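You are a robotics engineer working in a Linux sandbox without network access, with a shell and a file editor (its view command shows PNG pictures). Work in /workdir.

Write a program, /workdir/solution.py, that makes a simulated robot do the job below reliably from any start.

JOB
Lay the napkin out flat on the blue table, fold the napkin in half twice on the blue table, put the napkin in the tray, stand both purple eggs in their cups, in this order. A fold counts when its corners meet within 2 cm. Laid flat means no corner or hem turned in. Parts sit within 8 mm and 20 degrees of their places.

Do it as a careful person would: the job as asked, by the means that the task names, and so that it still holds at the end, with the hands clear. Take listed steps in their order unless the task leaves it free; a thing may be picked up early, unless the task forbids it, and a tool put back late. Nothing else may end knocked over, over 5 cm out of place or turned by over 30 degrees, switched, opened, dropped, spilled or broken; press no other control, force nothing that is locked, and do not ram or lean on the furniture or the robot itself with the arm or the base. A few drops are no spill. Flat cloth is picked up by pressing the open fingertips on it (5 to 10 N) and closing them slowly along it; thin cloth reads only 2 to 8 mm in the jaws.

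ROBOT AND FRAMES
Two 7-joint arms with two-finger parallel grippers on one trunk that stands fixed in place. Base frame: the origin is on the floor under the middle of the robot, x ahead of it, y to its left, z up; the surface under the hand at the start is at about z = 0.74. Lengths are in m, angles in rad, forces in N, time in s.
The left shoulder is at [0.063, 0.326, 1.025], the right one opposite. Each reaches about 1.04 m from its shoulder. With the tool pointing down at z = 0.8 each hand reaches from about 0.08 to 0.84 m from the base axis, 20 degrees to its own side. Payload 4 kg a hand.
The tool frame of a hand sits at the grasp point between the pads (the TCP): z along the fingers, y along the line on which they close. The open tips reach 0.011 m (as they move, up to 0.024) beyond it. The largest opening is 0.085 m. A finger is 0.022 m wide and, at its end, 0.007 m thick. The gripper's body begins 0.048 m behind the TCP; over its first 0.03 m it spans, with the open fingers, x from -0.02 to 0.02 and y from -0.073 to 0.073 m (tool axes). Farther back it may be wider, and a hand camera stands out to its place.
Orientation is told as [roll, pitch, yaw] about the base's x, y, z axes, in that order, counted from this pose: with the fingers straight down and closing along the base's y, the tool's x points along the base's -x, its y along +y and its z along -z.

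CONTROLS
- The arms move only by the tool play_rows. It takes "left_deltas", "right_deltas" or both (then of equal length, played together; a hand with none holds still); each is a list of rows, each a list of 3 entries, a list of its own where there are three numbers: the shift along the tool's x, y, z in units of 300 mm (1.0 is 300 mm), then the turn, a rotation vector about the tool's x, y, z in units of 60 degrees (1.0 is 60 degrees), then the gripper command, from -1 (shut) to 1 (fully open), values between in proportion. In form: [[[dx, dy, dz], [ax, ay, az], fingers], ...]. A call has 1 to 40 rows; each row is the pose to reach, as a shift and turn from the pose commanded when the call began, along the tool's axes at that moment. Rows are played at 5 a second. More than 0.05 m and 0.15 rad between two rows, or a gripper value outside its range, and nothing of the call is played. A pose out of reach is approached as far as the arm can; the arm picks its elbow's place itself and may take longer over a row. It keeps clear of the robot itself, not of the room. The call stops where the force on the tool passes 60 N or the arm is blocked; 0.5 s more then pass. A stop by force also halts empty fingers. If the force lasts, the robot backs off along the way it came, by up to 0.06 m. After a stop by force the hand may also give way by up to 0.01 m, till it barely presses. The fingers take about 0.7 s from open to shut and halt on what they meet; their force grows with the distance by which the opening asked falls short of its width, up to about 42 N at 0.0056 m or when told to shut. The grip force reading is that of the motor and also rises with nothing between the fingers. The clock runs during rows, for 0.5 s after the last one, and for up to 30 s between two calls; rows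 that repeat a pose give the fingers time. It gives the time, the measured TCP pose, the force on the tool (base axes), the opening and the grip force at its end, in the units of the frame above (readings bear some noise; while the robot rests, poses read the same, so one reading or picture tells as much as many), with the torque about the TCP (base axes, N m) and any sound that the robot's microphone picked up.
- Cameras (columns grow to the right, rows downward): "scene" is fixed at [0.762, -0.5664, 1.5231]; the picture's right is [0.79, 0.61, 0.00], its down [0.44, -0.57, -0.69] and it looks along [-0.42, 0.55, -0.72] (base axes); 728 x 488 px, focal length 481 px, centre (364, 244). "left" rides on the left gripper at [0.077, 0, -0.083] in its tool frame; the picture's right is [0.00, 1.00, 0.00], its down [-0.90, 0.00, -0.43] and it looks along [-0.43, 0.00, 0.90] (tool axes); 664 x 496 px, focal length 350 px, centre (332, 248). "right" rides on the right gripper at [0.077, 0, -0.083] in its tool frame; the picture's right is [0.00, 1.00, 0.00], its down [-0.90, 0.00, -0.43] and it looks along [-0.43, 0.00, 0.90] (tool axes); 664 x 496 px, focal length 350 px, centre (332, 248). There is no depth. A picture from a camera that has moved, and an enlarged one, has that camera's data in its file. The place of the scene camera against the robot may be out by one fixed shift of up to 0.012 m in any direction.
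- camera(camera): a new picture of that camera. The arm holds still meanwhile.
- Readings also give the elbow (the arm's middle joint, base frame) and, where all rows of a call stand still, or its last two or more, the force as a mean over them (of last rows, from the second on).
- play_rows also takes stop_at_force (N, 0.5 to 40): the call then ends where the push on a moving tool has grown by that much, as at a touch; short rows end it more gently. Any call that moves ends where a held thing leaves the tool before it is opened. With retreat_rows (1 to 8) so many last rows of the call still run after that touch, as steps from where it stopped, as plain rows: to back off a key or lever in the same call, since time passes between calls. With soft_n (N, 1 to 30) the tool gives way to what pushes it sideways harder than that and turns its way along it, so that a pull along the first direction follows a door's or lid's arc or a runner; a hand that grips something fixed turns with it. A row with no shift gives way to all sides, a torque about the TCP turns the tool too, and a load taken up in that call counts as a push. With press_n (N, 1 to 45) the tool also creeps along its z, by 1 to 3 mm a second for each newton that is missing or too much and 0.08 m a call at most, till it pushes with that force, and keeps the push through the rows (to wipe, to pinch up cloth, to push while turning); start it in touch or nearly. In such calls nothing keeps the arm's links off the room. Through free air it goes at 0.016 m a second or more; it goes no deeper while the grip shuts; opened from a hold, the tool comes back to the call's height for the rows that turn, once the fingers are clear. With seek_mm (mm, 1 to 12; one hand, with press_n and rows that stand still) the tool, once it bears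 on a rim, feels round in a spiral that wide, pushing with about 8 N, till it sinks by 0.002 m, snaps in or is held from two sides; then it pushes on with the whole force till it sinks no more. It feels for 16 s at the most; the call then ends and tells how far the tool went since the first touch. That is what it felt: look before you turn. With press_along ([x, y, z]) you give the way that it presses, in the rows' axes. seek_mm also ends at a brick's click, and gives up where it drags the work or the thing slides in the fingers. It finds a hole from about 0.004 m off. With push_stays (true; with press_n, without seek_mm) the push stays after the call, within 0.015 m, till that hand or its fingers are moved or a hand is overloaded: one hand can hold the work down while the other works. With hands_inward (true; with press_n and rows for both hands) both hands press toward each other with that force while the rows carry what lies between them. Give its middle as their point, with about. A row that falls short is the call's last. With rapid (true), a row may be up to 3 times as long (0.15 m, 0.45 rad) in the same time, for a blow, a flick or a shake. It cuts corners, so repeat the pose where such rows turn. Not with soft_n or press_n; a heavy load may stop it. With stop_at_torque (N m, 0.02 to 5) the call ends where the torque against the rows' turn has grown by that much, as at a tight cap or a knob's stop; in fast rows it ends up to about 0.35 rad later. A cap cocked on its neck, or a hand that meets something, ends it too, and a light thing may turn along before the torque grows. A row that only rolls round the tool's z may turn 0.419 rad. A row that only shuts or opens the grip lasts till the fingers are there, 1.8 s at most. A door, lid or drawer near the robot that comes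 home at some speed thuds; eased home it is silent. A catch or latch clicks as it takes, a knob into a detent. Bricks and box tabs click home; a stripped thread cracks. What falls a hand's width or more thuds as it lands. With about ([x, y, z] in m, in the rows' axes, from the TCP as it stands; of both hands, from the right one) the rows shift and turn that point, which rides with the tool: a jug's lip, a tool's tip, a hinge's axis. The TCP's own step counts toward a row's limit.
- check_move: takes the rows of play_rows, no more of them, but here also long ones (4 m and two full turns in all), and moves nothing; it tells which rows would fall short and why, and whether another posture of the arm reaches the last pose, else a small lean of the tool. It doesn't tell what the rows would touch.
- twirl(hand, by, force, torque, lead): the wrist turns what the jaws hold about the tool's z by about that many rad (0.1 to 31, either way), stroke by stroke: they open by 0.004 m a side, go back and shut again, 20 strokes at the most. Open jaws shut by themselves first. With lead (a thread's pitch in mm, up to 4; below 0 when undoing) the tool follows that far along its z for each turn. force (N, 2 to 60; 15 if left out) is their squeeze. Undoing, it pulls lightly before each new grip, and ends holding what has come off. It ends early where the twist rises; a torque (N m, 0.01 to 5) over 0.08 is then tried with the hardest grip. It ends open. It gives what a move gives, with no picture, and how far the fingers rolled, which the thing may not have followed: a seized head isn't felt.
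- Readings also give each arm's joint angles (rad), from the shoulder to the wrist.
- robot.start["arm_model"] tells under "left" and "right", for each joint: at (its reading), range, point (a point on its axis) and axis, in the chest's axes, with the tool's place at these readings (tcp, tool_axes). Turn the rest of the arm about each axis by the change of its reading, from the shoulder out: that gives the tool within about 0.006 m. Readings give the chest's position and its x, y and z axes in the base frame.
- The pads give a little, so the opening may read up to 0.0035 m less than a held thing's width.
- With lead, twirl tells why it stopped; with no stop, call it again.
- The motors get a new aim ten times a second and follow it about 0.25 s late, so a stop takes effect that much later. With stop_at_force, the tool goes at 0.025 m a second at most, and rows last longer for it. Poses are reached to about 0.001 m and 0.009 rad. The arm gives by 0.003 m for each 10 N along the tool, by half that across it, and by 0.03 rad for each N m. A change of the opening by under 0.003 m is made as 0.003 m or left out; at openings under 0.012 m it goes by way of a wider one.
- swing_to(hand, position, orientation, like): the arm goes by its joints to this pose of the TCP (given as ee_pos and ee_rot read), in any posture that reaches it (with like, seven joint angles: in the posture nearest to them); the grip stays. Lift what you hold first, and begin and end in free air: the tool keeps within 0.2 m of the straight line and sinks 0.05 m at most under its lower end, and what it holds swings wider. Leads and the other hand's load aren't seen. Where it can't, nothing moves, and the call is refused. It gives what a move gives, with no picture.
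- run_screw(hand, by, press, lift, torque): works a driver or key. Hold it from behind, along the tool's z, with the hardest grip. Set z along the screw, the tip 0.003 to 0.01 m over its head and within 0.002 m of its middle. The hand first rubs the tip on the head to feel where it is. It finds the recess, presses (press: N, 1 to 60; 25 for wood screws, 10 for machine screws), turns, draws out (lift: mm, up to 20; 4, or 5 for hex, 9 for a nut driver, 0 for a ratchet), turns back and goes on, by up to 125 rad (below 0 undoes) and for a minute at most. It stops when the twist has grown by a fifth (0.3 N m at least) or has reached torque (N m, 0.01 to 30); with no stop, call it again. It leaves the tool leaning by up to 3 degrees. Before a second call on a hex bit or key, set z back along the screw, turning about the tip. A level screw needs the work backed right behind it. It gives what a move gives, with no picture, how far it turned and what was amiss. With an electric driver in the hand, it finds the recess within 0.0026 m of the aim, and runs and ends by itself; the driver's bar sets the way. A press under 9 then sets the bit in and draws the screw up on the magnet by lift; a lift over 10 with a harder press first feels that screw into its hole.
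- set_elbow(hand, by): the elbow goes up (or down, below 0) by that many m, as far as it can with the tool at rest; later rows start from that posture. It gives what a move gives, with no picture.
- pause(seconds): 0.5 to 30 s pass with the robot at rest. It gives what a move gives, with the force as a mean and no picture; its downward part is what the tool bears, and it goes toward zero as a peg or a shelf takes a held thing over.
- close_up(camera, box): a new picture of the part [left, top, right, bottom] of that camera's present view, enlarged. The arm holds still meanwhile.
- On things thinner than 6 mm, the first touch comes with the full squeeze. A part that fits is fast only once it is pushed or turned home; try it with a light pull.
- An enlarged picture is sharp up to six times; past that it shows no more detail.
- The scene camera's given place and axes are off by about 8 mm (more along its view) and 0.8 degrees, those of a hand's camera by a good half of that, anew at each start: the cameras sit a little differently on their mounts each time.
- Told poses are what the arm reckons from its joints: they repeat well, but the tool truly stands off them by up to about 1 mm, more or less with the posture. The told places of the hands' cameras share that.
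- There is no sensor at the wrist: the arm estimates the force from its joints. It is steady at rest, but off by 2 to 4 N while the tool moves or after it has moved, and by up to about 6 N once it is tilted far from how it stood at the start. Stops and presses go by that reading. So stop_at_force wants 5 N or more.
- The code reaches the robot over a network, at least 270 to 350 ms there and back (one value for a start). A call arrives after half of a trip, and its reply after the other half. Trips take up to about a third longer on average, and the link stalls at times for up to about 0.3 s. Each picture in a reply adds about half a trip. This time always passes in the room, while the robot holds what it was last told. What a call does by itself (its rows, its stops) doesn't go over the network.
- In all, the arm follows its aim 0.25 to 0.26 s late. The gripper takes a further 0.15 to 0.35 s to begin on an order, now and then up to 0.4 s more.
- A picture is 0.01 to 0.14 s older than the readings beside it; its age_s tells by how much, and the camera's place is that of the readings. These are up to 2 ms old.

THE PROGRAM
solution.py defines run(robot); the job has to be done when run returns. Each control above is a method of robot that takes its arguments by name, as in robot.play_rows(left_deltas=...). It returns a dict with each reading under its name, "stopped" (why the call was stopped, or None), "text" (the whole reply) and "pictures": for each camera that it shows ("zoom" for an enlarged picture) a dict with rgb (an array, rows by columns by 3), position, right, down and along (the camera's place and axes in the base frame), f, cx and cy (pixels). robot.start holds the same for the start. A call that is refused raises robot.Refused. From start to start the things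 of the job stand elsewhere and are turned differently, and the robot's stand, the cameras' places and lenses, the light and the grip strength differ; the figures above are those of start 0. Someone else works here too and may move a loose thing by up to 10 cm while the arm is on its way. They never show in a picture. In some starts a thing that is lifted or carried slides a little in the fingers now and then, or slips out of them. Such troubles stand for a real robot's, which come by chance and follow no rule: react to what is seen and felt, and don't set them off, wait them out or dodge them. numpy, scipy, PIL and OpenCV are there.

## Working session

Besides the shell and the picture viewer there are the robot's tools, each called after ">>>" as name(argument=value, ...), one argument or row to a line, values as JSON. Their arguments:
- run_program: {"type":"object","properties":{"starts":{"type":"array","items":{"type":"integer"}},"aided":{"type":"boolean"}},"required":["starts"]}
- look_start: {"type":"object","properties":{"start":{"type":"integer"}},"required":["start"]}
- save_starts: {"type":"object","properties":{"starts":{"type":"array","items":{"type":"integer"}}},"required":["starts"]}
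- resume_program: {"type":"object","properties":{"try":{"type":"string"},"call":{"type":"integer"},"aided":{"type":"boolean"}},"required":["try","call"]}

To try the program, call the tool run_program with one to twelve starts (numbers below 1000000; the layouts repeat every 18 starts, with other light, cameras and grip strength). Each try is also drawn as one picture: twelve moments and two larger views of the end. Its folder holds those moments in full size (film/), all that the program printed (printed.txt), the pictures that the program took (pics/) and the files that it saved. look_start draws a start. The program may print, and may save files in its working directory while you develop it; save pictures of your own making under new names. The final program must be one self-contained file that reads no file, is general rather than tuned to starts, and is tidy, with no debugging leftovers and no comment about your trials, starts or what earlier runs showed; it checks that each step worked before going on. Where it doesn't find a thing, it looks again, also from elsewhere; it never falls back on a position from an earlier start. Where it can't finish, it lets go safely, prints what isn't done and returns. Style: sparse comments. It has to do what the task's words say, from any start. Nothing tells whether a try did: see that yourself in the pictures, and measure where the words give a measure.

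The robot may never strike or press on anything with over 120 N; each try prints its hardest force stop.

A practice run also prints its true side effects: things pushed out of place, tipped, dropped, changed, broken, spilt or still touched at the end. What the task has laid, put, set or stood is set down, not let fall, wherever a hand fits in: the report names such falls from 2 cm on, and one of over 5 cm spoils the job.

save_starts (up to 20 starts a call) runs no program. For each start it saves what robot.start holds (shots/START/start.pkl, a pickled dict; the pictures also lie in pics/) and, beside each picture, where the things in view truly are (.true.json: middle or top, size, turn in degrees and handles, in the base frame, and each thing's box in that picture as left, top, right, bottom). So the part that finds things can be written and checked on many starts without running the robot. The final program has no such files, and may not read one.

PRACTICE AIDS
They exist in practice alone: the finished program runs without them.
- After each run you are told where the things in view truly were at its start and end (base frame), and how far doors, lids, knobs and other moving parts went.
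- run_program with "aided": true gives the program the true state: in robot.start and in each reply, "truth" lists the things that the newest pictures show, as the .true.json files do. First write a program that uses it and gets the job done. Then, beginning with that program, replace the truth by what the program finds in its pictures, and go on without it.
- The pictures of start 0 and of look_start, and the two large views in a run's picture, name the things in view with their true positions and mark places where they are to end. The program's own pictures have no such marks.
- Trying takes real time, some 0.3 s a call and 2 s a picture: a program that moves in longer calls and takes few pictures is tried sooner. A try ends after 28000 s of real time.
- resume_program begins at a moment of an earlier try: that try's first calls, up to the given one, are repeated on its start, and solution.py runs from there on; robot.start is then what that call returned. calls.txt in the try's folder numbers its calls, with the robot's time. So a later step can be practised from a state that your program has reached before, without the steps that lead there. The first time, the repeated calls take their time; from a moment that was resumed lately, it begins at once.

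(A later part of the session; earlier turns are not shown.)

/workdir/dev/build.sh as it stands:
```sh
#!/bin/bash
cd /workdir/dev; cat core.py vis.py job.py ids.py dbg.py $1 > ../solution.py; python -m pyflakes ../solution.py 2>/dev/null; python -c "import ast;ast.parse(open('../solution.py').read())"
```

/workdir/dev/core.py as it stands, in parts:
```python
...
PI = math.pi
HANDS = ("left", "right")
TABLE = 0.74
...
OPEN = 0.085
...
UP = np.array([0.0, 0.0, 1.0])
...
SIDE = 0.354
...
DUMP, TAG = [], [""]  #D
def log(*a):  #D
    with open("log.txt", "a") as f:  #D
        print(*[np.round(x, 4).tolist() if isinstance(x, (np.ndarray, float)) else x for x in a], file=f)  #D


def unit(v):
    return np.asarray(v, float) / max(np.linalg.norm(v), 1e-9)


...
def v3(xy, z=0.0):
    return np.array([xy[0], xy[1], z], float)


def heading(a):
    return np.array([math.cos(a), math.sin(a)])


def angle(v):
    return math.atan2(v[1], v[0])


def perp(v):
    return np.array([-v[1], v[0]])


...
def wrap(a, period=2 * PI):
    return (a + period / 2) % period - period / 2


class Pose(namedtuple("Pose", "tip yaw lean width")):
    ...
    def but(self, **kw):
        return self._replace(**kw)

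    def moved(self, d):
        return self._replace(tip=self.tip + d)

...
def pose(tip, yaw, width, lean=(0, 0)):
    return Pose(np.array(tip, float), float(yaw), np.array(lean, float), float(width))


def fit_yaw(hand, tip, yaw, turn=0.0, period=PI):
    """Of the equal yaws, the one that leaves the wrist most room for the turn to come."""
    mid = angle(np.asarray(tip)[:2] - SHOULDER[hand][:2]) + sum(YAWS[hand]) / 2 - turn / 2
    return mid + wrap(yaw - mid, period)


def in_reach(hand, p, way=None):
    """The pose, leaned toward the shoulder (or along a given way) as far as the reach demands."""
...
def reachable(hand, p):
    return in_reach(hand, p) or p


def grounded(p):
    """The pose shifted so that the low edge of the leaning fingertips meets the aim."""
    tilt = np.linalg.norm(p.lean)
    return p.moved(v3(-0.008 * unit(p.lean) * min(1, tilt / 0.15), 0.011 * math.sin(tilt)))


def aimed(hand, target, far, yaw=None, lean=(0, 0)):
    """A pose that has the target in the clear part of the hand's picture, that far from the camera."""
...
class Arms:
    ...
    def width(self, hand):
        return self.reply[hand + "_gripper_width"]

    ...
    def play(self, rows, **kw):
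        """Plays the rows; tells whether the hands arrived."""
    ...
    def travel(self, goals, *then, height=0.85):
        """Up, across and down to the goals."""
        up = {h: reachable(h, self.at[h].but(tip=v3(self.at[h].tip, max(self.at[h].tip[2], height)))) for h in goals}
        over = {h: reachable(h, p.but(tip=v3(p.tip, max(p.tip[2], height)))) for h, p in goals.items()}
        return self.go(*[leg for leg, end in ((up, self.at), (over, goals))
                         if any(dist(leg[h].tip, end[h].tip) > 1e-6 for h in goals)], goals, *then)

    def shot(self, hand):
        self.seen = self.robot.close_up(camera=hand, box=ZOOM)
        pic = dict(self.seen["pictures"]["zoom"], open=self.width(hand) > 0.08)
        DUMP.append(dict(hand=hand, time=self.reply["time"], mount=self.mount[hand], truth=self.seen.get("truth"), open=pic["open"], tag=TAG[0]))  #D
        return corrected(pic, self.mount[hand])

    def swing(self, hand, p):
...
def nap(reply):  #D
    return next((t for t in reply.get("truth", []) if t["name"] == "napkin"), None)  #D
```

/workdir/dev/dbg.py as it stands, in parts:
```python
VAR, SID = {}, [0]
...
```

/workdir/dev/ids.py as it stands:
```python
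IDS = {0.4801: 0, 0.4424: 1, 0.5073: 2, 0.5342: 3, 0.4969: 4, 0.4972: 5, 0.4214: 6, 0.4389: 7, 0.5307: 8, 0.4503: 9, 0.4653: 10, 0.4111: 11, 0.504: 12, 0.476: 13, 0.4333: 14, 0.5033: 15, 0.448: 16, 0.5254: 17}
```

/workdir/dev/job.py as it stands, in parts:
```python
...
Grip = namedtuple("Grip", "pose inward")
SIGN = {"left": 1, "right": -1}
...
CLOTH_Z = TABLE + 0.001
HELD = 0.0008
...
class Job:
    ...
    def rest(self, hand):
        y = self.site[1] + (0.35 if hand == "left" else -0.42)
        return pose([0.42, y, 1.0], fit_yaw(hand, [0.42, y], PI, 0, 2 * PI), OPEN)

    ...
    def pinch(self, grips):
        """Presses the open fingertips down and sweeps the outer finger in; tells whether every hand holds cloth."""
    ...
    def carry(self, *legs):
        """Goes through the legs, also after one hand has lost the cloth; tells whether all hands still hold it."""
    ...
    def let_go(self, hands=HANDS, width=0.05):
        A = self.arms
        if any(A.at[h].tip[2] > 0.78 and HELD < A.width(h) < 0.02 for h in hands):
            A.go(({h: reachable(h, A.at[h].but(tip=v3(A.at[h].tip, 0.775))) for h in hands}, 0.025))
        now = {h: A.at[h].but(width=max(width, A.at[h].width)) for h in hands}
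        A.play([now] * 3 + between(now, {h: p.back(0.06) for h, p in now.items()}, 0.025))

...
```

>>> run_program(
  starts=[0,2,4,8,9,11,13,15],
  aided=true,
)

```text
start 0: the program ran to its end; ended at 265 s after 100 calls; force stops 0; side effects: none; picture: runs/017_start0/film.png
truly, at the start (base frame, m): napkin middle [0.569, 0.157, 0.756], its own corners [[0.532, 0.149, 0.741], [0.465, 0.186, 0.754], [0.565, 0.277, 0.741], [0.7, 0.075, 0.741]], 31% lying open; blue table top [0.597, 0.298, 0.74], turned 90.0 degrees; breakfast tray top [0.452, -0.18, 0.745], turned -90.0 degrees; purple egg middle [0.382, -0.395, 0.775], turned 90.0 degrees; purple egg middle [0.45, -0.395, 0.775], turned 90.0 degrees; tray middle [0.452, -0.18, 0.75], turned -90.0 degrees; double egg cup middle [0.575, -0.18, 0.76], turned 90.0 degrees; drying stand middle [0.416, -0.395, 0.747], turned 180.0 degrees; green iced cake middle [0.417, 0.5, 0.752], turned -175.0 degrees
truly, at the end (base frame, m): napkin middle [0.513, 0.188, 0.745], its own corners [[0.354, 0.026, 0.741], [0.362, 0.363, 0.743], [0.667, 0.351, 0.741], [0.671, 0.042, 0.741]], 85% lying open; blue table top [0.597, 0.298, 0.74], turned 90.0 degrees; breakfast tray top [0.452, -0.18, 0.745], turned -90.0 degrees; purple egg middle [0.382, -0.395, 0.775], turned 90.0 degrees; purple egg middle [0.45, -0.395, 0.775], turned 90.0 degrees; tray middle [0.452, -0.18, 0.75], turned -90.0 degrees; double egg cup middle [0.575, -0.18, 0.76], turned 90.0 degrees; drying stand middle [0.416, -0.395, 0.747], turned 180.0 degrees
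truly, parts that move: pink cake box right side turns from 90 (shut) to 0 (open) degrees: 0 at the start, 0 to 0 on the way, 0 at the end; pink cake box right back ear turns from 90 (shut) to 0 (open) degrees: 0 at the start, 0 to 0 on the way, 0 at the end; pink cake box right lid wing turns from 90 (shut) to 0 (open) degrees: 0 at the start, 0 to 0 on the way, 0 at the end; pink cake box right front ear turns from 90 (shut) to 0 (open) degrees: -0 at the start, -0 to -0 on the way, -0 at the end; pink cake box back wall turns from 90 (shut) to 0 (open) degrees: -0 at the start, -0 to -0 on the way, -0 at the end; pink cake box lid turns from 90 (shut) to 0 (open) degrees: -0 at the start, -0 to -0 on the way, -0 at the end; pink cake box lid flap turns from 90 (shut) to 0 (open) degrees: 0 at the start, 0 to 0 on the way, 0 at the end; pink cake box inner wall turns from 90 (shut) to 0 (open) degrees: 0 at the start, 0 to 0 on the way, 0 at the end

start 2: the program ran to its end; ended at 336 s after 119 calls; force stops 0; side effects: none; picture: runs/017_start2/film.png
truly, at the start (base frame, m): napkin middle [0.42, 0.152, 0.759], its own corners [[0.364, 0.134, 0.741], [0.317, 0.146, 0.758], [0.375, 0.243, 0.741], [0.597, 0.137, 0.741]], 29% lying open; blue table top [0.547, 0.248, 0.74], turned 90.0 degrees; breakfast tray top [0.402, -0.23, 0.745], turned -90.0 degrees; purple egg middle [0.417, -0.407, 0.775], turned 88.0 degrees; purple egg middle [0.484, -0.41, 0.775], turned 88.0 degrees; double egg cup middle [0.525, -0.23, 0.76], turned 90.0 degrees; tray middle [0.402, -0.23, 0.75], turned -90.0 degrees; drying stand middle [0.451, -0.408, 0.747], turned 178.0 degrees; green iced cake middle [0.367, 0.45, 0.752], turned -175.0 degrees
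truly, at the end (base frame, m): napkin middle [0.433, 0.149, 0.743], its own corners [[0.262, 0.305, 0.747], [0.273, -0.021, 0.759], [0.604, -0.019, 0.752], [0.598, 0.323, 0.747]], 93% lying open; blue table top [0.547, 0.248, 0.74], turned 90.0 degrees; breakfast tray top [0.402, -0.23, 0.745], turned -90.0 degrees; purple egg middle [0.417, -0.407, 0.775], turned 88.0 degrees; purple egg middle [0.484, -0.41, 0.775], turned 88.0 degrees; tray middle [0.402, -0.23, 0.75], turned -90.0 degrees; double egg cup middle [0.525, -0.23, 0.76], turned 90.0 degrees; drying stand middle [0.451, -0.408, 0.747], turned 178.0 degrees
truly, parts that move: pink cake box right back ear turns from 90 (shut) to 0 (open) degrees: 0 at the start, 0 to 0 on the way, 0 at the end; pink cake box right side turns from 90 (shut) to 0 (open) degrees: 0 at the start, 0 to 0 on the way, 0 at the end; pink cake box right front ear turns from 90 (shut) to 0 (open) degrees: -0 at the start, -0 to -0 on the way, -0 at the end; pink cake box right lid wing turns from 90 (shut) to 0 (open) degrees: 0 at the start, 0 to 0 on the way, 0 at the end; pink cake box back wall turns from 90 (shut) to 0 (open) degrees: -0 at the start, -0 to -0 on the way, -0 at the end; pink cake box front wall turns from 90 (shut) to 0 (open) degrees: -0 at the start, -0 to -0 on the way, -0 at the end; pink cake box lid turns from 90 (shut) to 0 (open) degrees: -0 at the start, -0 to -0 on the way, -0 at the end; pink cake box wall top turns from 90 (shut) to 0 (open) degrees: -0 at the start, -0 to -0 on the way, -0 at the end

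start 4: the program ran to its end; ended at 345 s after 119 calls; force stops 0; side effects: none; picture: runs/017_start4/film.png
truly, at the start (base frame, m): napkin middle [0.582, 0.204, 0.757], its own corners [[0.572, 0.151, 0.74], [0.495, 0.159, 0.745], [0.527, 0.286, 0.742], [0.756, 0.202, 0.743]], 34% lying open; blue table top [0.647, 0.248, 0.74], turned 90.0 degrees; breakfast tray top [0.502, -0.23, 0.745], turned -90.0 degrees; purple egg middle [0.715, -0.438, 0.761], turned 69.0 degrees; purple egg middle [0.542, -0.405, 0.775], turned 88.0 degrees; green iced cake middle [0.467, 0.45, 0.752], turned -175.0 degrees; drying stand middle [0.508, -0.404, 0.747], turned 178.0 degrees; pink cake box right side middle [0.5, 0.542, 0.741], turned to 0.0 degrees (shut 90.0, open 0.0)
truly, at the end (base frame, m): napkin middle [0.646, 0.114, 0.746], its own corners [[0.682, 0.082, 0.743], [0.666, 0.274, 0.749], [0.702, -0.061, 0.755], [0.488, -0.007, 0.749]], 49% lying open; blue table top [0.647, 0.248, 0.74], turned 90.0 degrees; breakfast tray top [0.502, -0.23, 0.745], turned -90.0 degrees; purple egg middle [0.715, -0.438, 0.761], turned 69.0 degrees; purple egg middle [0.542, -0.405, 0.775], turned 88.0 degrees; tray middle [0.502, -0.23, 0.75], turned -90.0 degrees; drying stand middle [0.508, -0.404, 0.747], turned 178.0 degrees; double egg cup middle [0.625, -0.23, 0.76], turned 90.0 degrees
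truly, parts that move: pink cake box right side turns from 90 (shut) to 0 (open) degrees: 0 at the start, 0 to 0 on the way, 0 at the end; pink cake box right front ear turns from 90 (shut) to 0 (open) degrees: -0 at the start, -0 to -0 on the way, -0 at the end; pink cake box right back ear turns from 90 (shut) to 0 (open) degrees: 0 at the start, 0 to 0 on the way, 0 at the end; pink cake box right lid wing turns from 90 (shut) to 0 (open) degrees: 0 at the start, 0 to 0 on the way, 0 at the end; pink cake box lid flap turns from 90 (shut) to 0 (open) degrees: 0 at the start, 0 to 0 on the way, 0 at the end; pink cake box lid turns from 90 (shut) to 0 (open) degrees: -0 at the start, -0 to -0 on the way, -0 at the end; pink cake box back wall turns from 90 (shut) to 0 (open) degrees: -0 at the start, -0 to -0 on the way, -0 at the end; pink cake box front wall turns from 90 (shut) to 0 (open) degrees: -0 at the start, -0 to -0 on the way, -0 at the end

start 8: the program ran to its end; ended at 408 s after 138 calls; force stops 0; side effects: none; picture: runs/017_start8/film.png
truly, at the start (base frame, m): napkin middle [0.644, 0.104, 0.758], its own corners [[0.614, 0.079, 0.741], [0.556, 0.111, 0.785], [0.623, 0.203, 0.741], [0.796, 0.065, 0.741]], 34% lying open; blue table top [0.647, 0.198, 0.74], turned 90.0 degrees; breakfast tray top [0.502, -0.28, 0.745], turned -90.0 degrees; purple egg middle [0.443, -0.467, 0.775], turned 90.0 degrees; purple egg middle [0.778, -0.415, 0.761], turned 90.0 degrees; green iced cake middle [0.467, 0.4, 0.752], turned -175.0 degrees; drying stand middle [0.477, -0.467, 0.747], turned -180.0 degrees
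truly, at the end (base frame, m): napkin middle [0.651, 0.077, 0.744], its own corners [[0.561, 0.002, 0.746], [0.634, -0.059, 0.741], [0.466, 0.157, 0.75], [0.712, 0.282, 0.744]], 57% lying open; blue table top [0.647, 0.198, 0.74], turned 90.0 degrees; breakfast tray top [0.502, -0.28, 0.745], turned -90.0 degrees; purple egg middle [0.443, -0.467, 0.775], turned 90.0 degrees; purple egg middle [0.778, -0.415, 0.761], turned 90.0 degrees; tray middle [0.502, -0.28, 0.75], turned -90.0 degrees; drying stand middle [0.477, -0.467, 0.747], turned -180.0 degrees; double egg cup middle [0.625, -0.28, 0.76], turned 90.0 degrees
truly, parts that move: pink cake box right front ear turns from 90 (shut) to 0 (open) degrees: -0 at the start, -0 to -0 on the way, -0 at the end; pink cake box right side turns from 90 (shut) to 0 (open) degrees: 0 at the start, 0 to 0 on the way, 0 at the end; pink cake box right back ear turns from 90 (shut) to 0 (open) degrees: 0 at the start, 0 to 0 on the way, 0 at the end; pink cake box right lid wing turns from 90 (shut) to 0 (open) degrees: 0 at the start, 0 to 0 on the way, 0 at the end; pink cake box back wall turns from 90 (shut) to 0 (open) degrees: -0 at the start, -0 to -0 on the way, -0 at the end; pink cake box front wall turns from 90 (shut) to 0 (open) degrees: -0 at the start, -0 to -0 on the way, -0 at the end; pink cake box lid turns from 90 (shut) to 0 (open) degrees: -0 at the start, -0 to -0 on the way, -0 at the end; pink cake box wall top turns from 90 (shut) to 0 (open) degrees: -0 at the start, -0 to -0 on the way, -0 at the end

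start 9: the program ran to its end; ended at 310 s after 115 calls; force stops 0; side effects: none; picture: runs/017_start9/film.png
truly, at the start (base frame, m): napkin middle [0.484, 0.236, 0.755], its own corners [[0.448, 0.221, 0.741], [0.393, 0.289, 0.745], [0.506, 0.329, 0.741], [0.594, 0.114, 0.741]], 32% lying open; blue table top [0.547, 0.398, 0.74], turned 90.0 degrees; breakfast tray top [0.402, -0.08, 0.745], turned -90.0 degrees; purple egg middle [0.264, -0.277, 0.761], turned 26.0 degrees; purple egg middle [0.595, -0.292, 0.761], turned 42.0 degrees; double egg cup middle [0.525, -0.08, 0.76], turned 90.0 degrees; tray middle [0.402, -0.08, 0.75], turned -90.0 degrees; drying stand middle [0.437, -0.265, 0.747], turned -180.0 degrees; green iced cake middle [0.367, 0.6, 0.752], turned -175.0 degrees
truly, at the end (base frame, m): napkin middle [0.515, 0.263, 0.746], its own corners [[0.633, 0.449, 0.741], [0.525, 0.154, 0.741], [0.481, 0.16, 0.754], [0.316, 0.344, 0.741]], 61% lying open; blue table top [0.547, 0.398, 0.74], turned 90.0 degrees; breakfast tray top [0.402, -0.08, 0.745], turned -90.0 degrees; purple egg middle [0.264, -0.277, 0.761], turned 26.0 degrees; purple egg middle [0.595, -0.292, 0.761], turned 42.0 degrees; tray middle [0.402, -0.08, 0.75], turned -90.0 degrees; double egg cup middle [0.525, -0.08, 0.76], turned 90.0 degrees; drying stand middle [0.437, -0.265, 0.747], turned -180.0 degrees
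truly, parts that move: pink cake box right side turns from 90 (shut) to 0 (open) degrees: 0 at the start, 0 to 0 on the way, 0 at the end; pink cake box right back ear turns from 90 (shut) to 0 (open) degrees: 0 at the start, 0 to 0 on the way, 0 at the end; pink cake box right front ear turns from 90 (shut) to 0 (open) degrees: -0 at the start, -0 to -0 on the way, -0 at the end; pink cake box right lid wing turns from 90 (shut) to 0 (open) degrees: 0 at the start, 0 to 0 on the way, 0 at the end; pink cake box back wall turns from 90 (shut) to 0 (open) degrees: -0 at the start, -0 to -0 on the way, -0 at the end; pink cake box lid turns from 90 (shut) to 0 (open) degrees: -0 at the start, -0 to -0 on the way, -0 at the end; pink cake box front wall turns from 90 (shut) to 0 (open) degrees: -0 at the start, -0 to -0 on the way, -0 at the end; pink cake box lid flap turns from 90 (shut) to 0 (open) degrees: 0 at the start, 0 to 0 on the way, 0 at the end

start 11: the program ran to its end; ended at 377 s after 131 calls; force stops 0; side effects: none; picture: runs/017_start11/film.png
truly, at the start (base frame, m): napkin middle [0.651, 0.239, 0.758], its own corners [[0.611, 0.213, 0.74], [0.546, 0.241, 0.747], [0.625, 0.327, 0.741], [0.813, 0.186, 0.741]], 35% lying open; breakfast tray top [0.502, -0.18, 0.745], turned -90.0 degrees; purple egg middle [0.714, -0.316, 0.761], turned 108.0 degrees; purple egg middle [0.354, -0.361, 0.761], turned -4.0 degrees; tray middle [0.502, -0.18, 0.75], turned -90.0 degrees; double egg cup middle [0.625, -0.18, 0.76], turned 90.0 degrees; drying stand middle [0.537, -0.365, 0.747], turned -180.0 degrees; green iced cake middle [0.467, 0.5, 0.752], turned -175.0 degrees
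truly, at the end (base frame, m): napkin middle [0.665, 0.111, 0.75], its own corners [[0.566, 0.026, 0.759], [0.583, 0.054, 0.752], [0.702, 0.345, 0.741], [0.723, 0.041, 0.741]], 29% lying open; blue table top [0.647, 0.298, 0.74], turned 90.0 degrees; breakfast tray top [0.502, -0.18, 0.745], turned -90.0 degrees; purple egg middle [0.714, -0.316, 0.761], turned 108.0 degrees; purple egg middle [0.354, -0.361, 0.761], turned -4.0 degrees; tray middle [0.502, -0.18, 0.75], turned -90.0 degrees; drying stand middle [0.537, -0.365, 0.747], turned -180.0 degrees; double egg cup middle [0.625, -0.18, 0.76], turned 90.0 degrees
truly, parts that move: pink cake box right lid wing turns from 90 (shut) to 0 (open) degrees: 0 at the start, 0 to 0 on the way, 0 at the end; pink cake box right back ear turns from 90 (shut) to 0 (open) degrees: 0 at the start, 0 to 0 on the way, 0 at the end; pink cake box right side turns from 90 (shut) to 0 (open) degrees: 0 at the start, 0 to 0 on the way, 0 at the end; pink cake box right front ear turns from 90 (shut) to 0 (open) degrees: -0 at the start, -0 to -0 on the way, -0 at the end; pink cake box back wall turns from 90 (shut) to 0 (open) degrees: -0 at the start, -0 to -0 on the way, -0 at the end; pink cake box lid turns from 90 (shut) to 0 (open) degrees: -0 at the start, -0 to -0 on the way, -0 at the end; pink cake box lid flap turns from 90 (shut) to 0 (open) degrees: 0 at the start, 0 to 0 on the way, 0 at the end

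start 13: the program ran to its end; ended at 336 s after 122 calls; force stops 0; side effects: none; picture: runs/017_start13/film.png
truly, at the start (base frame, m): napkin middle [0.632, 0.196, 0.759], its own corners [[0.617, 0.162, 0.74], [0.539, 0.171, 0.757], [0.574, 0.299, 0.741], [0.743, 0.216, 0.741]], 29% lying open; blue table top [0.647, 0.298, 0.74], turned 90.0 degrees; breakfast tray top [0.502, -0.18, 0.745], turned -90.0 degrees; purple egg middle [0.402, -0.371, 0.761], turned -127.0 degrees; purple egg middle [0.586, -0.406, 0.775], turned 89.0 degrees; tray middle [0.502, -0.18, 0.75], turned -90.0 degrees; double egg cup middle [0.625, -0.18, 0.76], turned 90.0 degrees; drying stand middle [0.552, -0.405, 0.747], turned 179.0 degrees; green iced cake middle [0.467, 0.5, 0.752], turned -175.0 degrees
truly, at the end (base frame, m): napkin middle [0.673, 0.091, 0.748], its own corners [[0.648, 0.128, 0.748], [0.649, -0.044, 0.741], [0.503, 0.158, 0.741], [0.741, 0.3, 0.741]], 43% lying open; blue table top [0.647, 0.298, 0.74], turned 90.0 degrees; breakfast tray top [0.502, -0.18, 0.745], turned -90.0 degrees; purple egg middle [0.402, -0.371, 0.761], turned -127.0 degrees; purple egg middle [0.586, -0.406, 0.775], turned 89.0 degrees; tray middle [0.502, -0.18, 0.75], turned -90.0 degrees; double egg cup middle [0.625, -0.18, 0.76], turned 90.0 degrees; drying stand middle [0.552, -0.405, 0.747], turned 179.0 degrees
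truly, parts that move: pink cake box right back ear turns from 90 (shut) to 0 (open) degrees: 0 at the start, 0 to 0 on the way, 0 at the end; pink cake box right side turns from 90 (shut) to 0 (open) degrees: 0 at the start, 0 to 0 on the way, 0 at the end; pink cake box right lid wing turns from 90 (shut) to 0 (open) degrees: 0 at the start, 0 to 0 on the way, 0 at the end; pink cake box right front ear turns from 90 (shut) to 0 (open) degrees: -0 at the start, -0 to -0 on the way, -0 at the end; pink cake box back wall turns from 90 (shut) to 0 (open) degrees: -0 at the start, -0 to -0 on the way, -0 at the end; pink cake box lid turns from 90 (shut) to 0 (open) degrees: -0 at the start, -0 to -0 on the way, -0 at the end; pink cake box front wall turns from 90 (shut) to 0 (open) degrees: -0 at the start, -0 to -0 on the way, -0 at the end; pink cake box lid flap turns from 90 (shut) to 0 (open) degrees: 0 at the start, 0 to 0 on the way, 0 at the end

start 15: the program ran to its end; ended at 380 s after 136 calls; force stops 0; side effects: none; picture: runs/017_start15/film.png
truly, at the start (base frame, m): napkin middle [0.662, 0.328, 0.759], its own corners [[0.63, 0.313, 0.741], [0.563, 0.351, 0.741], [0.654, 0.423, 0.741], [0.798, 0.253, 0.741]], 28% lying open; blue table top [0.697, 0.398, 0.74], turned 90.0 degrees; breakfast tray top [0.552, -0.08, 0.745], turned -90.0 degrees; purple egg middle [0.423, -0.273, 0.761], turned 0.0 degrees; purple egg middle [0.777, -0.271, 0.761], turned 17.0 degrees; tray middle [0.552, -0.08, 0.75], turned -90.0 degrees; green iced cake middle [0.517, 0.6, 0.752], turned -175.0 degrees; double egg cup middle [0.675, -0.08, 0.76], turned 90.0 degrees; drying stand middle [0.587, -0.265, 0.747], turned -180.0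 degrees; pink cake box right front ear middle [0.46, 0.692, 0.741], turned to -0.0 degrees (shut 90.0, open 0.0); pink cake box right side middle [0.55, 0.692, 0.741], turned to 0.0 degrees (shut 90.0, open 0.0)
truly, at the end (base frame, m): napkin middle [0.684, 0.209, 0.746], its own corners [[0.509, 0.345, 0.741], [0.609, 0.173, 0.744], [0.744, 0.149, 0.742], [0.769, 0.391, 0.741]], 59% lying open; blue table top [0.697, 0.398, 0.74], turned 90.0 degrees; breakfast tray top [0.552, -0.08, 0.745], turned -90.0 degrees; purple egg middle [0.423, -0.273, 0.761], turned 0.0 degrees; purple egg middle [0.777, -0.271, 0.761], turned 17.0 degrees; tray middle [0.552, -0.08, 0.75], turned -90.0 degrees; drying stand middle [0.587, -0.265, 0.747], turned -180.0 degrees; double egg cup middle [0.675, -0.08, 0.76], turned 90.0 degrees
truly, parts that move: pink cake box right front ear turns from 90 (shut) to 0 (open) degrees: -0 at the start, -0 to -0 on the way, -0 at the end; pink cake box right side turns from 90 (shut) to 0 (open) degrees: 0 at the start, 0 to 0 on the way, 0 at the end; pink cake box right lid wing turns from 90 (shut) to 0 (open) degrees: 0 at the start, 0 to 0 on the way, 0 at the end; pink cake box right back ear turns from 90 (shut) to 0 (open) degrees: 0 at the start, 0 to 0 on the way, 0 at the end; pink cake box back wall turns from 90 (shut) to 0 (open) degrees: -0 at the start, -0 to -0 on the way, -0 at the end; pink cake box front wall turns from 90 (shut) to 0 (open) degrees: -0 at the start, -0 to -0 on the way, -0 at the end; pink cake box lid turns from 90 (shut) to 0 (open) degrees: -0 at the start, -0 to -0 on the way, -0 at the end; pink cake box wall top turns from 90 (shut) to 0 (open) degrees: -0 at the start, -0 to -0 on the way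, -0 at the end
```

```bash
cd /workdir; cat > dev/cy.py <<'E'
import sys,re
for f in sys.argv[1:]:
    print('==',f.split('/')[-2]); cur=''
    for l in open(f):
        l=l.strip()
        if l.startswith('CYCLE'): print(cur); cur=' '.join(l.split()[3:6])+' |'
        elif l.startswith('pinch'): cur+=' P'+','.join(f"{float(w)*1000:.1f}" for w in re.findall(r", ([-0-9.e]+)\)",l))
        elif l.startswith('lost'): cur+=' LOST'+l[4:].replace(' ','').replace('0.00','')
        elif l.startswith('widest'): cur+=' wide'
        elif l.startswith('laid'): cur+=' L'+l.split()[2][:2].strip('.')+l.split()[3][0]
        elif l.startswith('overview'): cur+=' ='+l.split()[2]
        elif l.startswith('!') and 'left the tool' not in l: cur+=' !'+re.sub(r'.*\(row \d+: ','',l)[:22]
        elif l.startswith('CRASH'): cur+=' CRASH'
    print(cur)
E
python dev/cy.py runs/017_start*/log.txt
```

```text
== 017_start0
 =0.31
0.0355 0.016 6 | P1.9,1.6 L1T =0.94
0.0375 0.016 6 | P1.9,3.8 L-1T =0.88
0.0395 0.016 6 | P2.6,3.8 L1T =0.92
0.0355 0.016 0 | P1.9,2.9 L-1T =0.87
0.0375 0.016 0 | P2.6,1.9 L-1T =0.92
0.0395 0.016 0 | P2.9,1.9 L1T =0.85
== 017_start11
 =0.35
0.0375 0.009 6 | P1.7 =0.41 wide P3.1 L1T =0.47
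0.0395 0.009 6 | P1.9 =0.4 wide P1.9 L1T =0.55 =0.55
0.0355 0.009 0 | P0.0 =0.56 =0.56
0.0375 0.009 0 | P8.9 =0.31 wide P1.9 L1T =0.84
0.0395 0.009 0 | P1.9 =0.29 P3.6 L1T =0.31
0.0355 0.016 6 | P1.9 =0.27 wide P2.4 L1T =0.29
== 017_start13
 =0.29
0.0395 0.016 0 | P2.0,10.5 L1T =0.76
0.0355 0.009 6 | P4.8,2.0 L-1T =0.86
0.0375 0.009 6 | P3.1,4.4 LOST[0.0,24] L-1F =0.37 =0.37
0.0395 0.009 6 | P4.1 =0.27 wide P2.4 L1T =0.31
0.0355 0.009 0 | P4.1 =0.3 wide P2.7 L1T =0.75 =0.75
0.0375 0.009 0 | P2.0 =0.39 wide P5.4 L1T =0.43 =0.43
== 017_start15
 =0.28
0.0355 0.016 0 | P1.9 =0.35 wide P4.5 L1T =0.61 =0.61
0.0375 0.016 0 | P2.9 =0.28 wide P3.5 L1T =0.69 =0.69
0.0395 0.016 0 | P3.2 =0.34 wide P3.5 L1T =0.8
0.0355 0.009 6 | P3.5,3.2 L-1T =0.81
0.0375 0.009 6 | P1.9 =0.42 wide P2.9 L1T =0.47 =0.47
0.0395 0.009 6 | P2.9 =0.34 wide P2.9 L1T =0.59 =0.59
== 017_start2
 =0.29
0.0375 0.009 0 | P2.0 =0.36 P2.0 L1T =0.91
0.0395 0.009 0 | P2.0,6.4 !joint 4 at its end (1  L-1T !joint 4 at its end (1  =0.93
0.0355 0.016 6 | P2.0,11.2 L-1T !joint 4 at its end (1  =0.37
0.0375 0.016 6 | P5.6 =0.37 wide P7.2 L1T =0.83 =0.83
0.0395 0.016 6 | P6.0 =0.42 wide P2.4 L1T =0.74
0.0355 0.016 0 | P1.6,9.6 !joint 4 at its end (1  L-1T =0.93
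== 017_start4
 =0.34
0.0395 0.009 6 | P5.7 =0.42 wide P2.1 L1T =0.64
0.0355 0.009 0 | P2.9,2.1 L-1T =0.77
0.0375 0.009 0 | P6.0 LOST[0.0] =0.76
0.0395 0.009 0 | P1.6 =0.35 wide P7.5 L1T =0.46
0.0355 0.016 6 | P2.1 =0.34 wide P4.7 L1T =0.56
0.0375 0.016 6 | P2.9 =0.29 wide P4.7 L1T =0.49
== 017_start8
 =0.34
0.0375 0.016 0 | P1.9 =0.36 P2.4 L1T =0.6
0.0395 0.016 0 | P1.9 =0.32 wide P2.9 L1T =0.32
0.0355 0.009 6 | P1.6 =0.39 P5.1 L1T =0.65
0.0375 0.009 6 | P4.8 =0.3 wide P1.6 L1T =0.8
0.0395 0.009 6 | P1.9 =0.28 wide P5.6 L1T =0.6
0.0355 0.009 0 | P1.9 =0.47 wide P1.9 L1T =0.57
== 017_start9
 =0.32
0.0355 0.009 0 | P3.6 =0.45 wide P2.0 L1T =0.5 =0.5
0.0375 0.009 0 | P2.0,1.5 L1T =0.82
0.0395 0.009 0 | P8.0,6.0 L-1T =0.88
0.0355 0.016 6 | P2.4,2.4 L-1T =0.9
0.0375 0.016 6 | P6.0 =0.3 wide !the arm would meet the !the arm would meet the =0.31 =0.31
0.0395 0.016 6 | P6.4,2.8 L1T =0.61
```

```bash
cd /workdir/dev; python dv.py 6 0.46 275 "high(d) and d['hand']=='left' and d['nap'] and d['nap']['lies_open']>0.58" ../runs/017_start{0,2,9,13,15,4,8,11}
```

```text
(no output)
```

View /workdir/w/m.png

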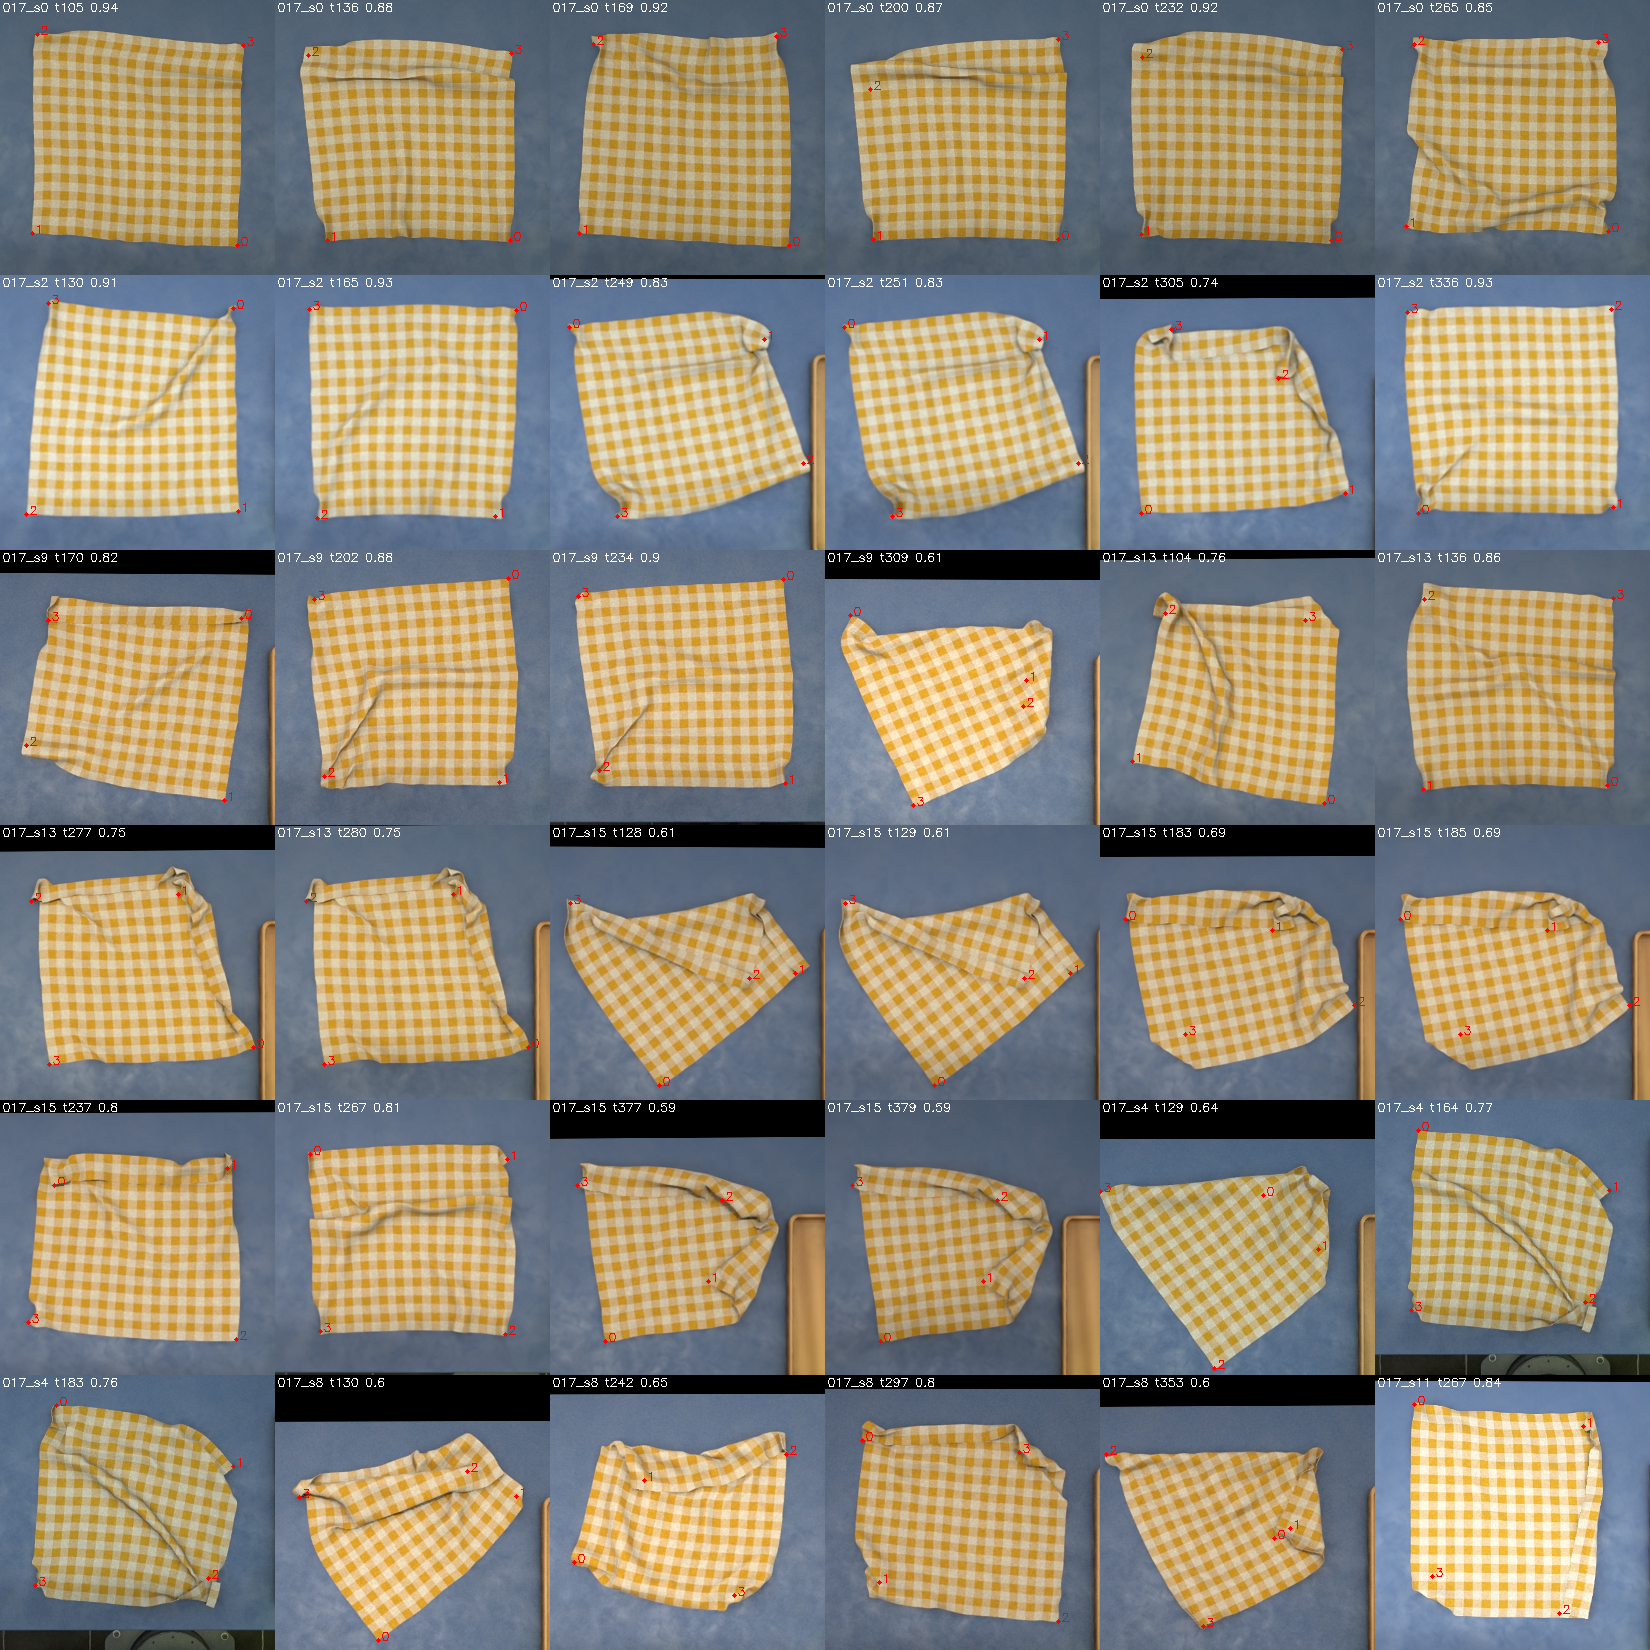

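```bash
cd /workdir/dev; cat > e11.py <<'E'


def main(robot):
    J = Job(robot); A = J.arms
    sid = SID[0]
    tray = [t for t in robot.start["truth"] if t["name"] == "breakfast tray"][0]["top"]
    J.tray, J.tray_way, J.edge = np.array(tray[:2]), np.array([1.0, 0]), tray[0] - 0.195
    J.site = np.array([max(J.edge + 0.04, 0.31) + SIDE / 2, tray[1] + 0.37])
    A.swing("right", pose([0.45, -0.28, 1.02], PI, OPEN))
    A.swing("left", pose([0.45, 0.26, 1.02], PI, OPEN))
    T = nap(robot.start); c = np.array(T["own_corners"])[:, :2]
    ks, way = (2, 3), 1
    kinds = [("A", 0.003, 6), ("C", 0.003, 6), ("D", 0.003, 6), ("A", -0.001, 6), ("E", 0.003, 6), ("A", 0.001, 0), ("C", 0.0, 6)]
    for cyc in range(8):
        kind, slack, press = ("E", 0.006, 6) if cyc == 0 else kinds[(sid * 3 + cyc) % 7]
        grips, fin = {}, {}
        for i, (h, k) in enumerate(zip(HANDS, ks)):
            e = unit(c[ks[1 - i]] - c[k]); cen = np.array(T["centre"][:2]); d = perp(e) * np.sign(perp(e) @ (cen - c[k]))
            if kind == "A":
                inward, fin[h], outer, inner, base = d, np.array([-way, 0.0]), -0.006, 0.0365, c[k] + 0.016 * e
                half, deep = SIDE / 2 - 0.016, 0.0365
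            else:
                inward, fin[h], base = unit(cen - c[k]) if cyc == 0 else unit(e + d), unit([-way, -SIGN[h]]), c[k]
                outer, inner = {"C": (-0.005, 0.052), "D": (0.02, 0.07), "E": (0.007, 0.052)}[kind]
                half, deep = SIDE / 2 - inner * 0.707, inner * 0.707
            tip = v3(base + inward * (outer + inner) / 2, CLOTH_Z)
            turn = wrap(angle(fin[h]) - angle(inward))
            yaw = fit_yaw(h, tip, angle(inward) - PI / 2, turn)
            p = pose(tip, yaw, inner - outer)
            q = in_reach(h, p, heading(yaw))
            grips[h] = Grip(grounded(q if q and np.linalg.norm(q.lean) < 0.8 else reachable(h, p)), inward)
            fin[h] = (fin[h], yaw + turn)
        log("CYCLE", cyc, 0, kind, slack, press)
        ok = J.pinch(grips)
        if not ok:
            again = [h for h in HANDS if A.width(h) < HELD]
            A.play([{h: A.at[h].but(width=grips[h].pose.width).moved(0.012 * UP) for h in again}] * 3)
            J.pinch({h: Grip(grips[h].pose.moved(v3(grips[h].inward) * 0.006), grips[h].inward) for h in again})
            ok = all(A.width(h) > HELD for h in HANDS)
        if ok:
            end = J.site[0] + way * (SIDE / 2 - deep)

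            def at(x, z):
                row = {h: pose([x, J.site[1] + SIGN[h] * (half - slack), z], fin[h][1], 0) for h in HANDS}
                low = {h: in_reach(h, p, heading(p.yaw)) if z < 0.8 else None for h, p in row.items()}
                return {h: grounded(low[h] if low[h] and np.linalg.norm(low[h].lean) < 0.8 else reachable(h, p)) for h, p in row.items()}

            top = at(end - way * 0.39, 1.12)
            held = J.carry(({h: reachable(h, A.at[h].moved(0.06 * UP)) for h in HANDS}, 0.02), (at(end - way * 0.25, 1.13), 0.04),
                           (top, 0.02), (top, 1, 4), (at(end - way * 0.025, 0.765), 0.025), (at(end, TABLE + 0.004), 0.012))
            log("  laid", A.reply["time"], way, held, [A.width(h) for h in HANDS])
            if held:
                now = dict(A.at)
                A.play([{h: now[h].but(width=OPEN * f).moved(-v3(fin[h][0]) * OPEN / 2 * f) for h in HANDS}
                        for f in [0] * 4 + list(np.linspace(0.15, 1, 9)) + [1]], **({"press_n": press} if press else {}))
        J.let_go()
        TAG[0] = f"{kind} {slack} {press} w{way}" + ("" if ok else " FAIL")
        A.travel({"left": aimed("left", v3(J.site, TABLE), 0.66, lean=(-0.3, 0)), "right": J.rest("right")})
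        A.shot("left"); T = nap(A.seen); c = np.array(T["own_corners"])[:, :2]
        log("overview", A.reply["time"], T["lies_open"])
        if ok and T["lies_open"] > 0.6:
            way = -way
            ks = (1, 0) if ks == (2, 3) else (2, 3)
E
./build.sh e11.py
```

```text
(no output)
```

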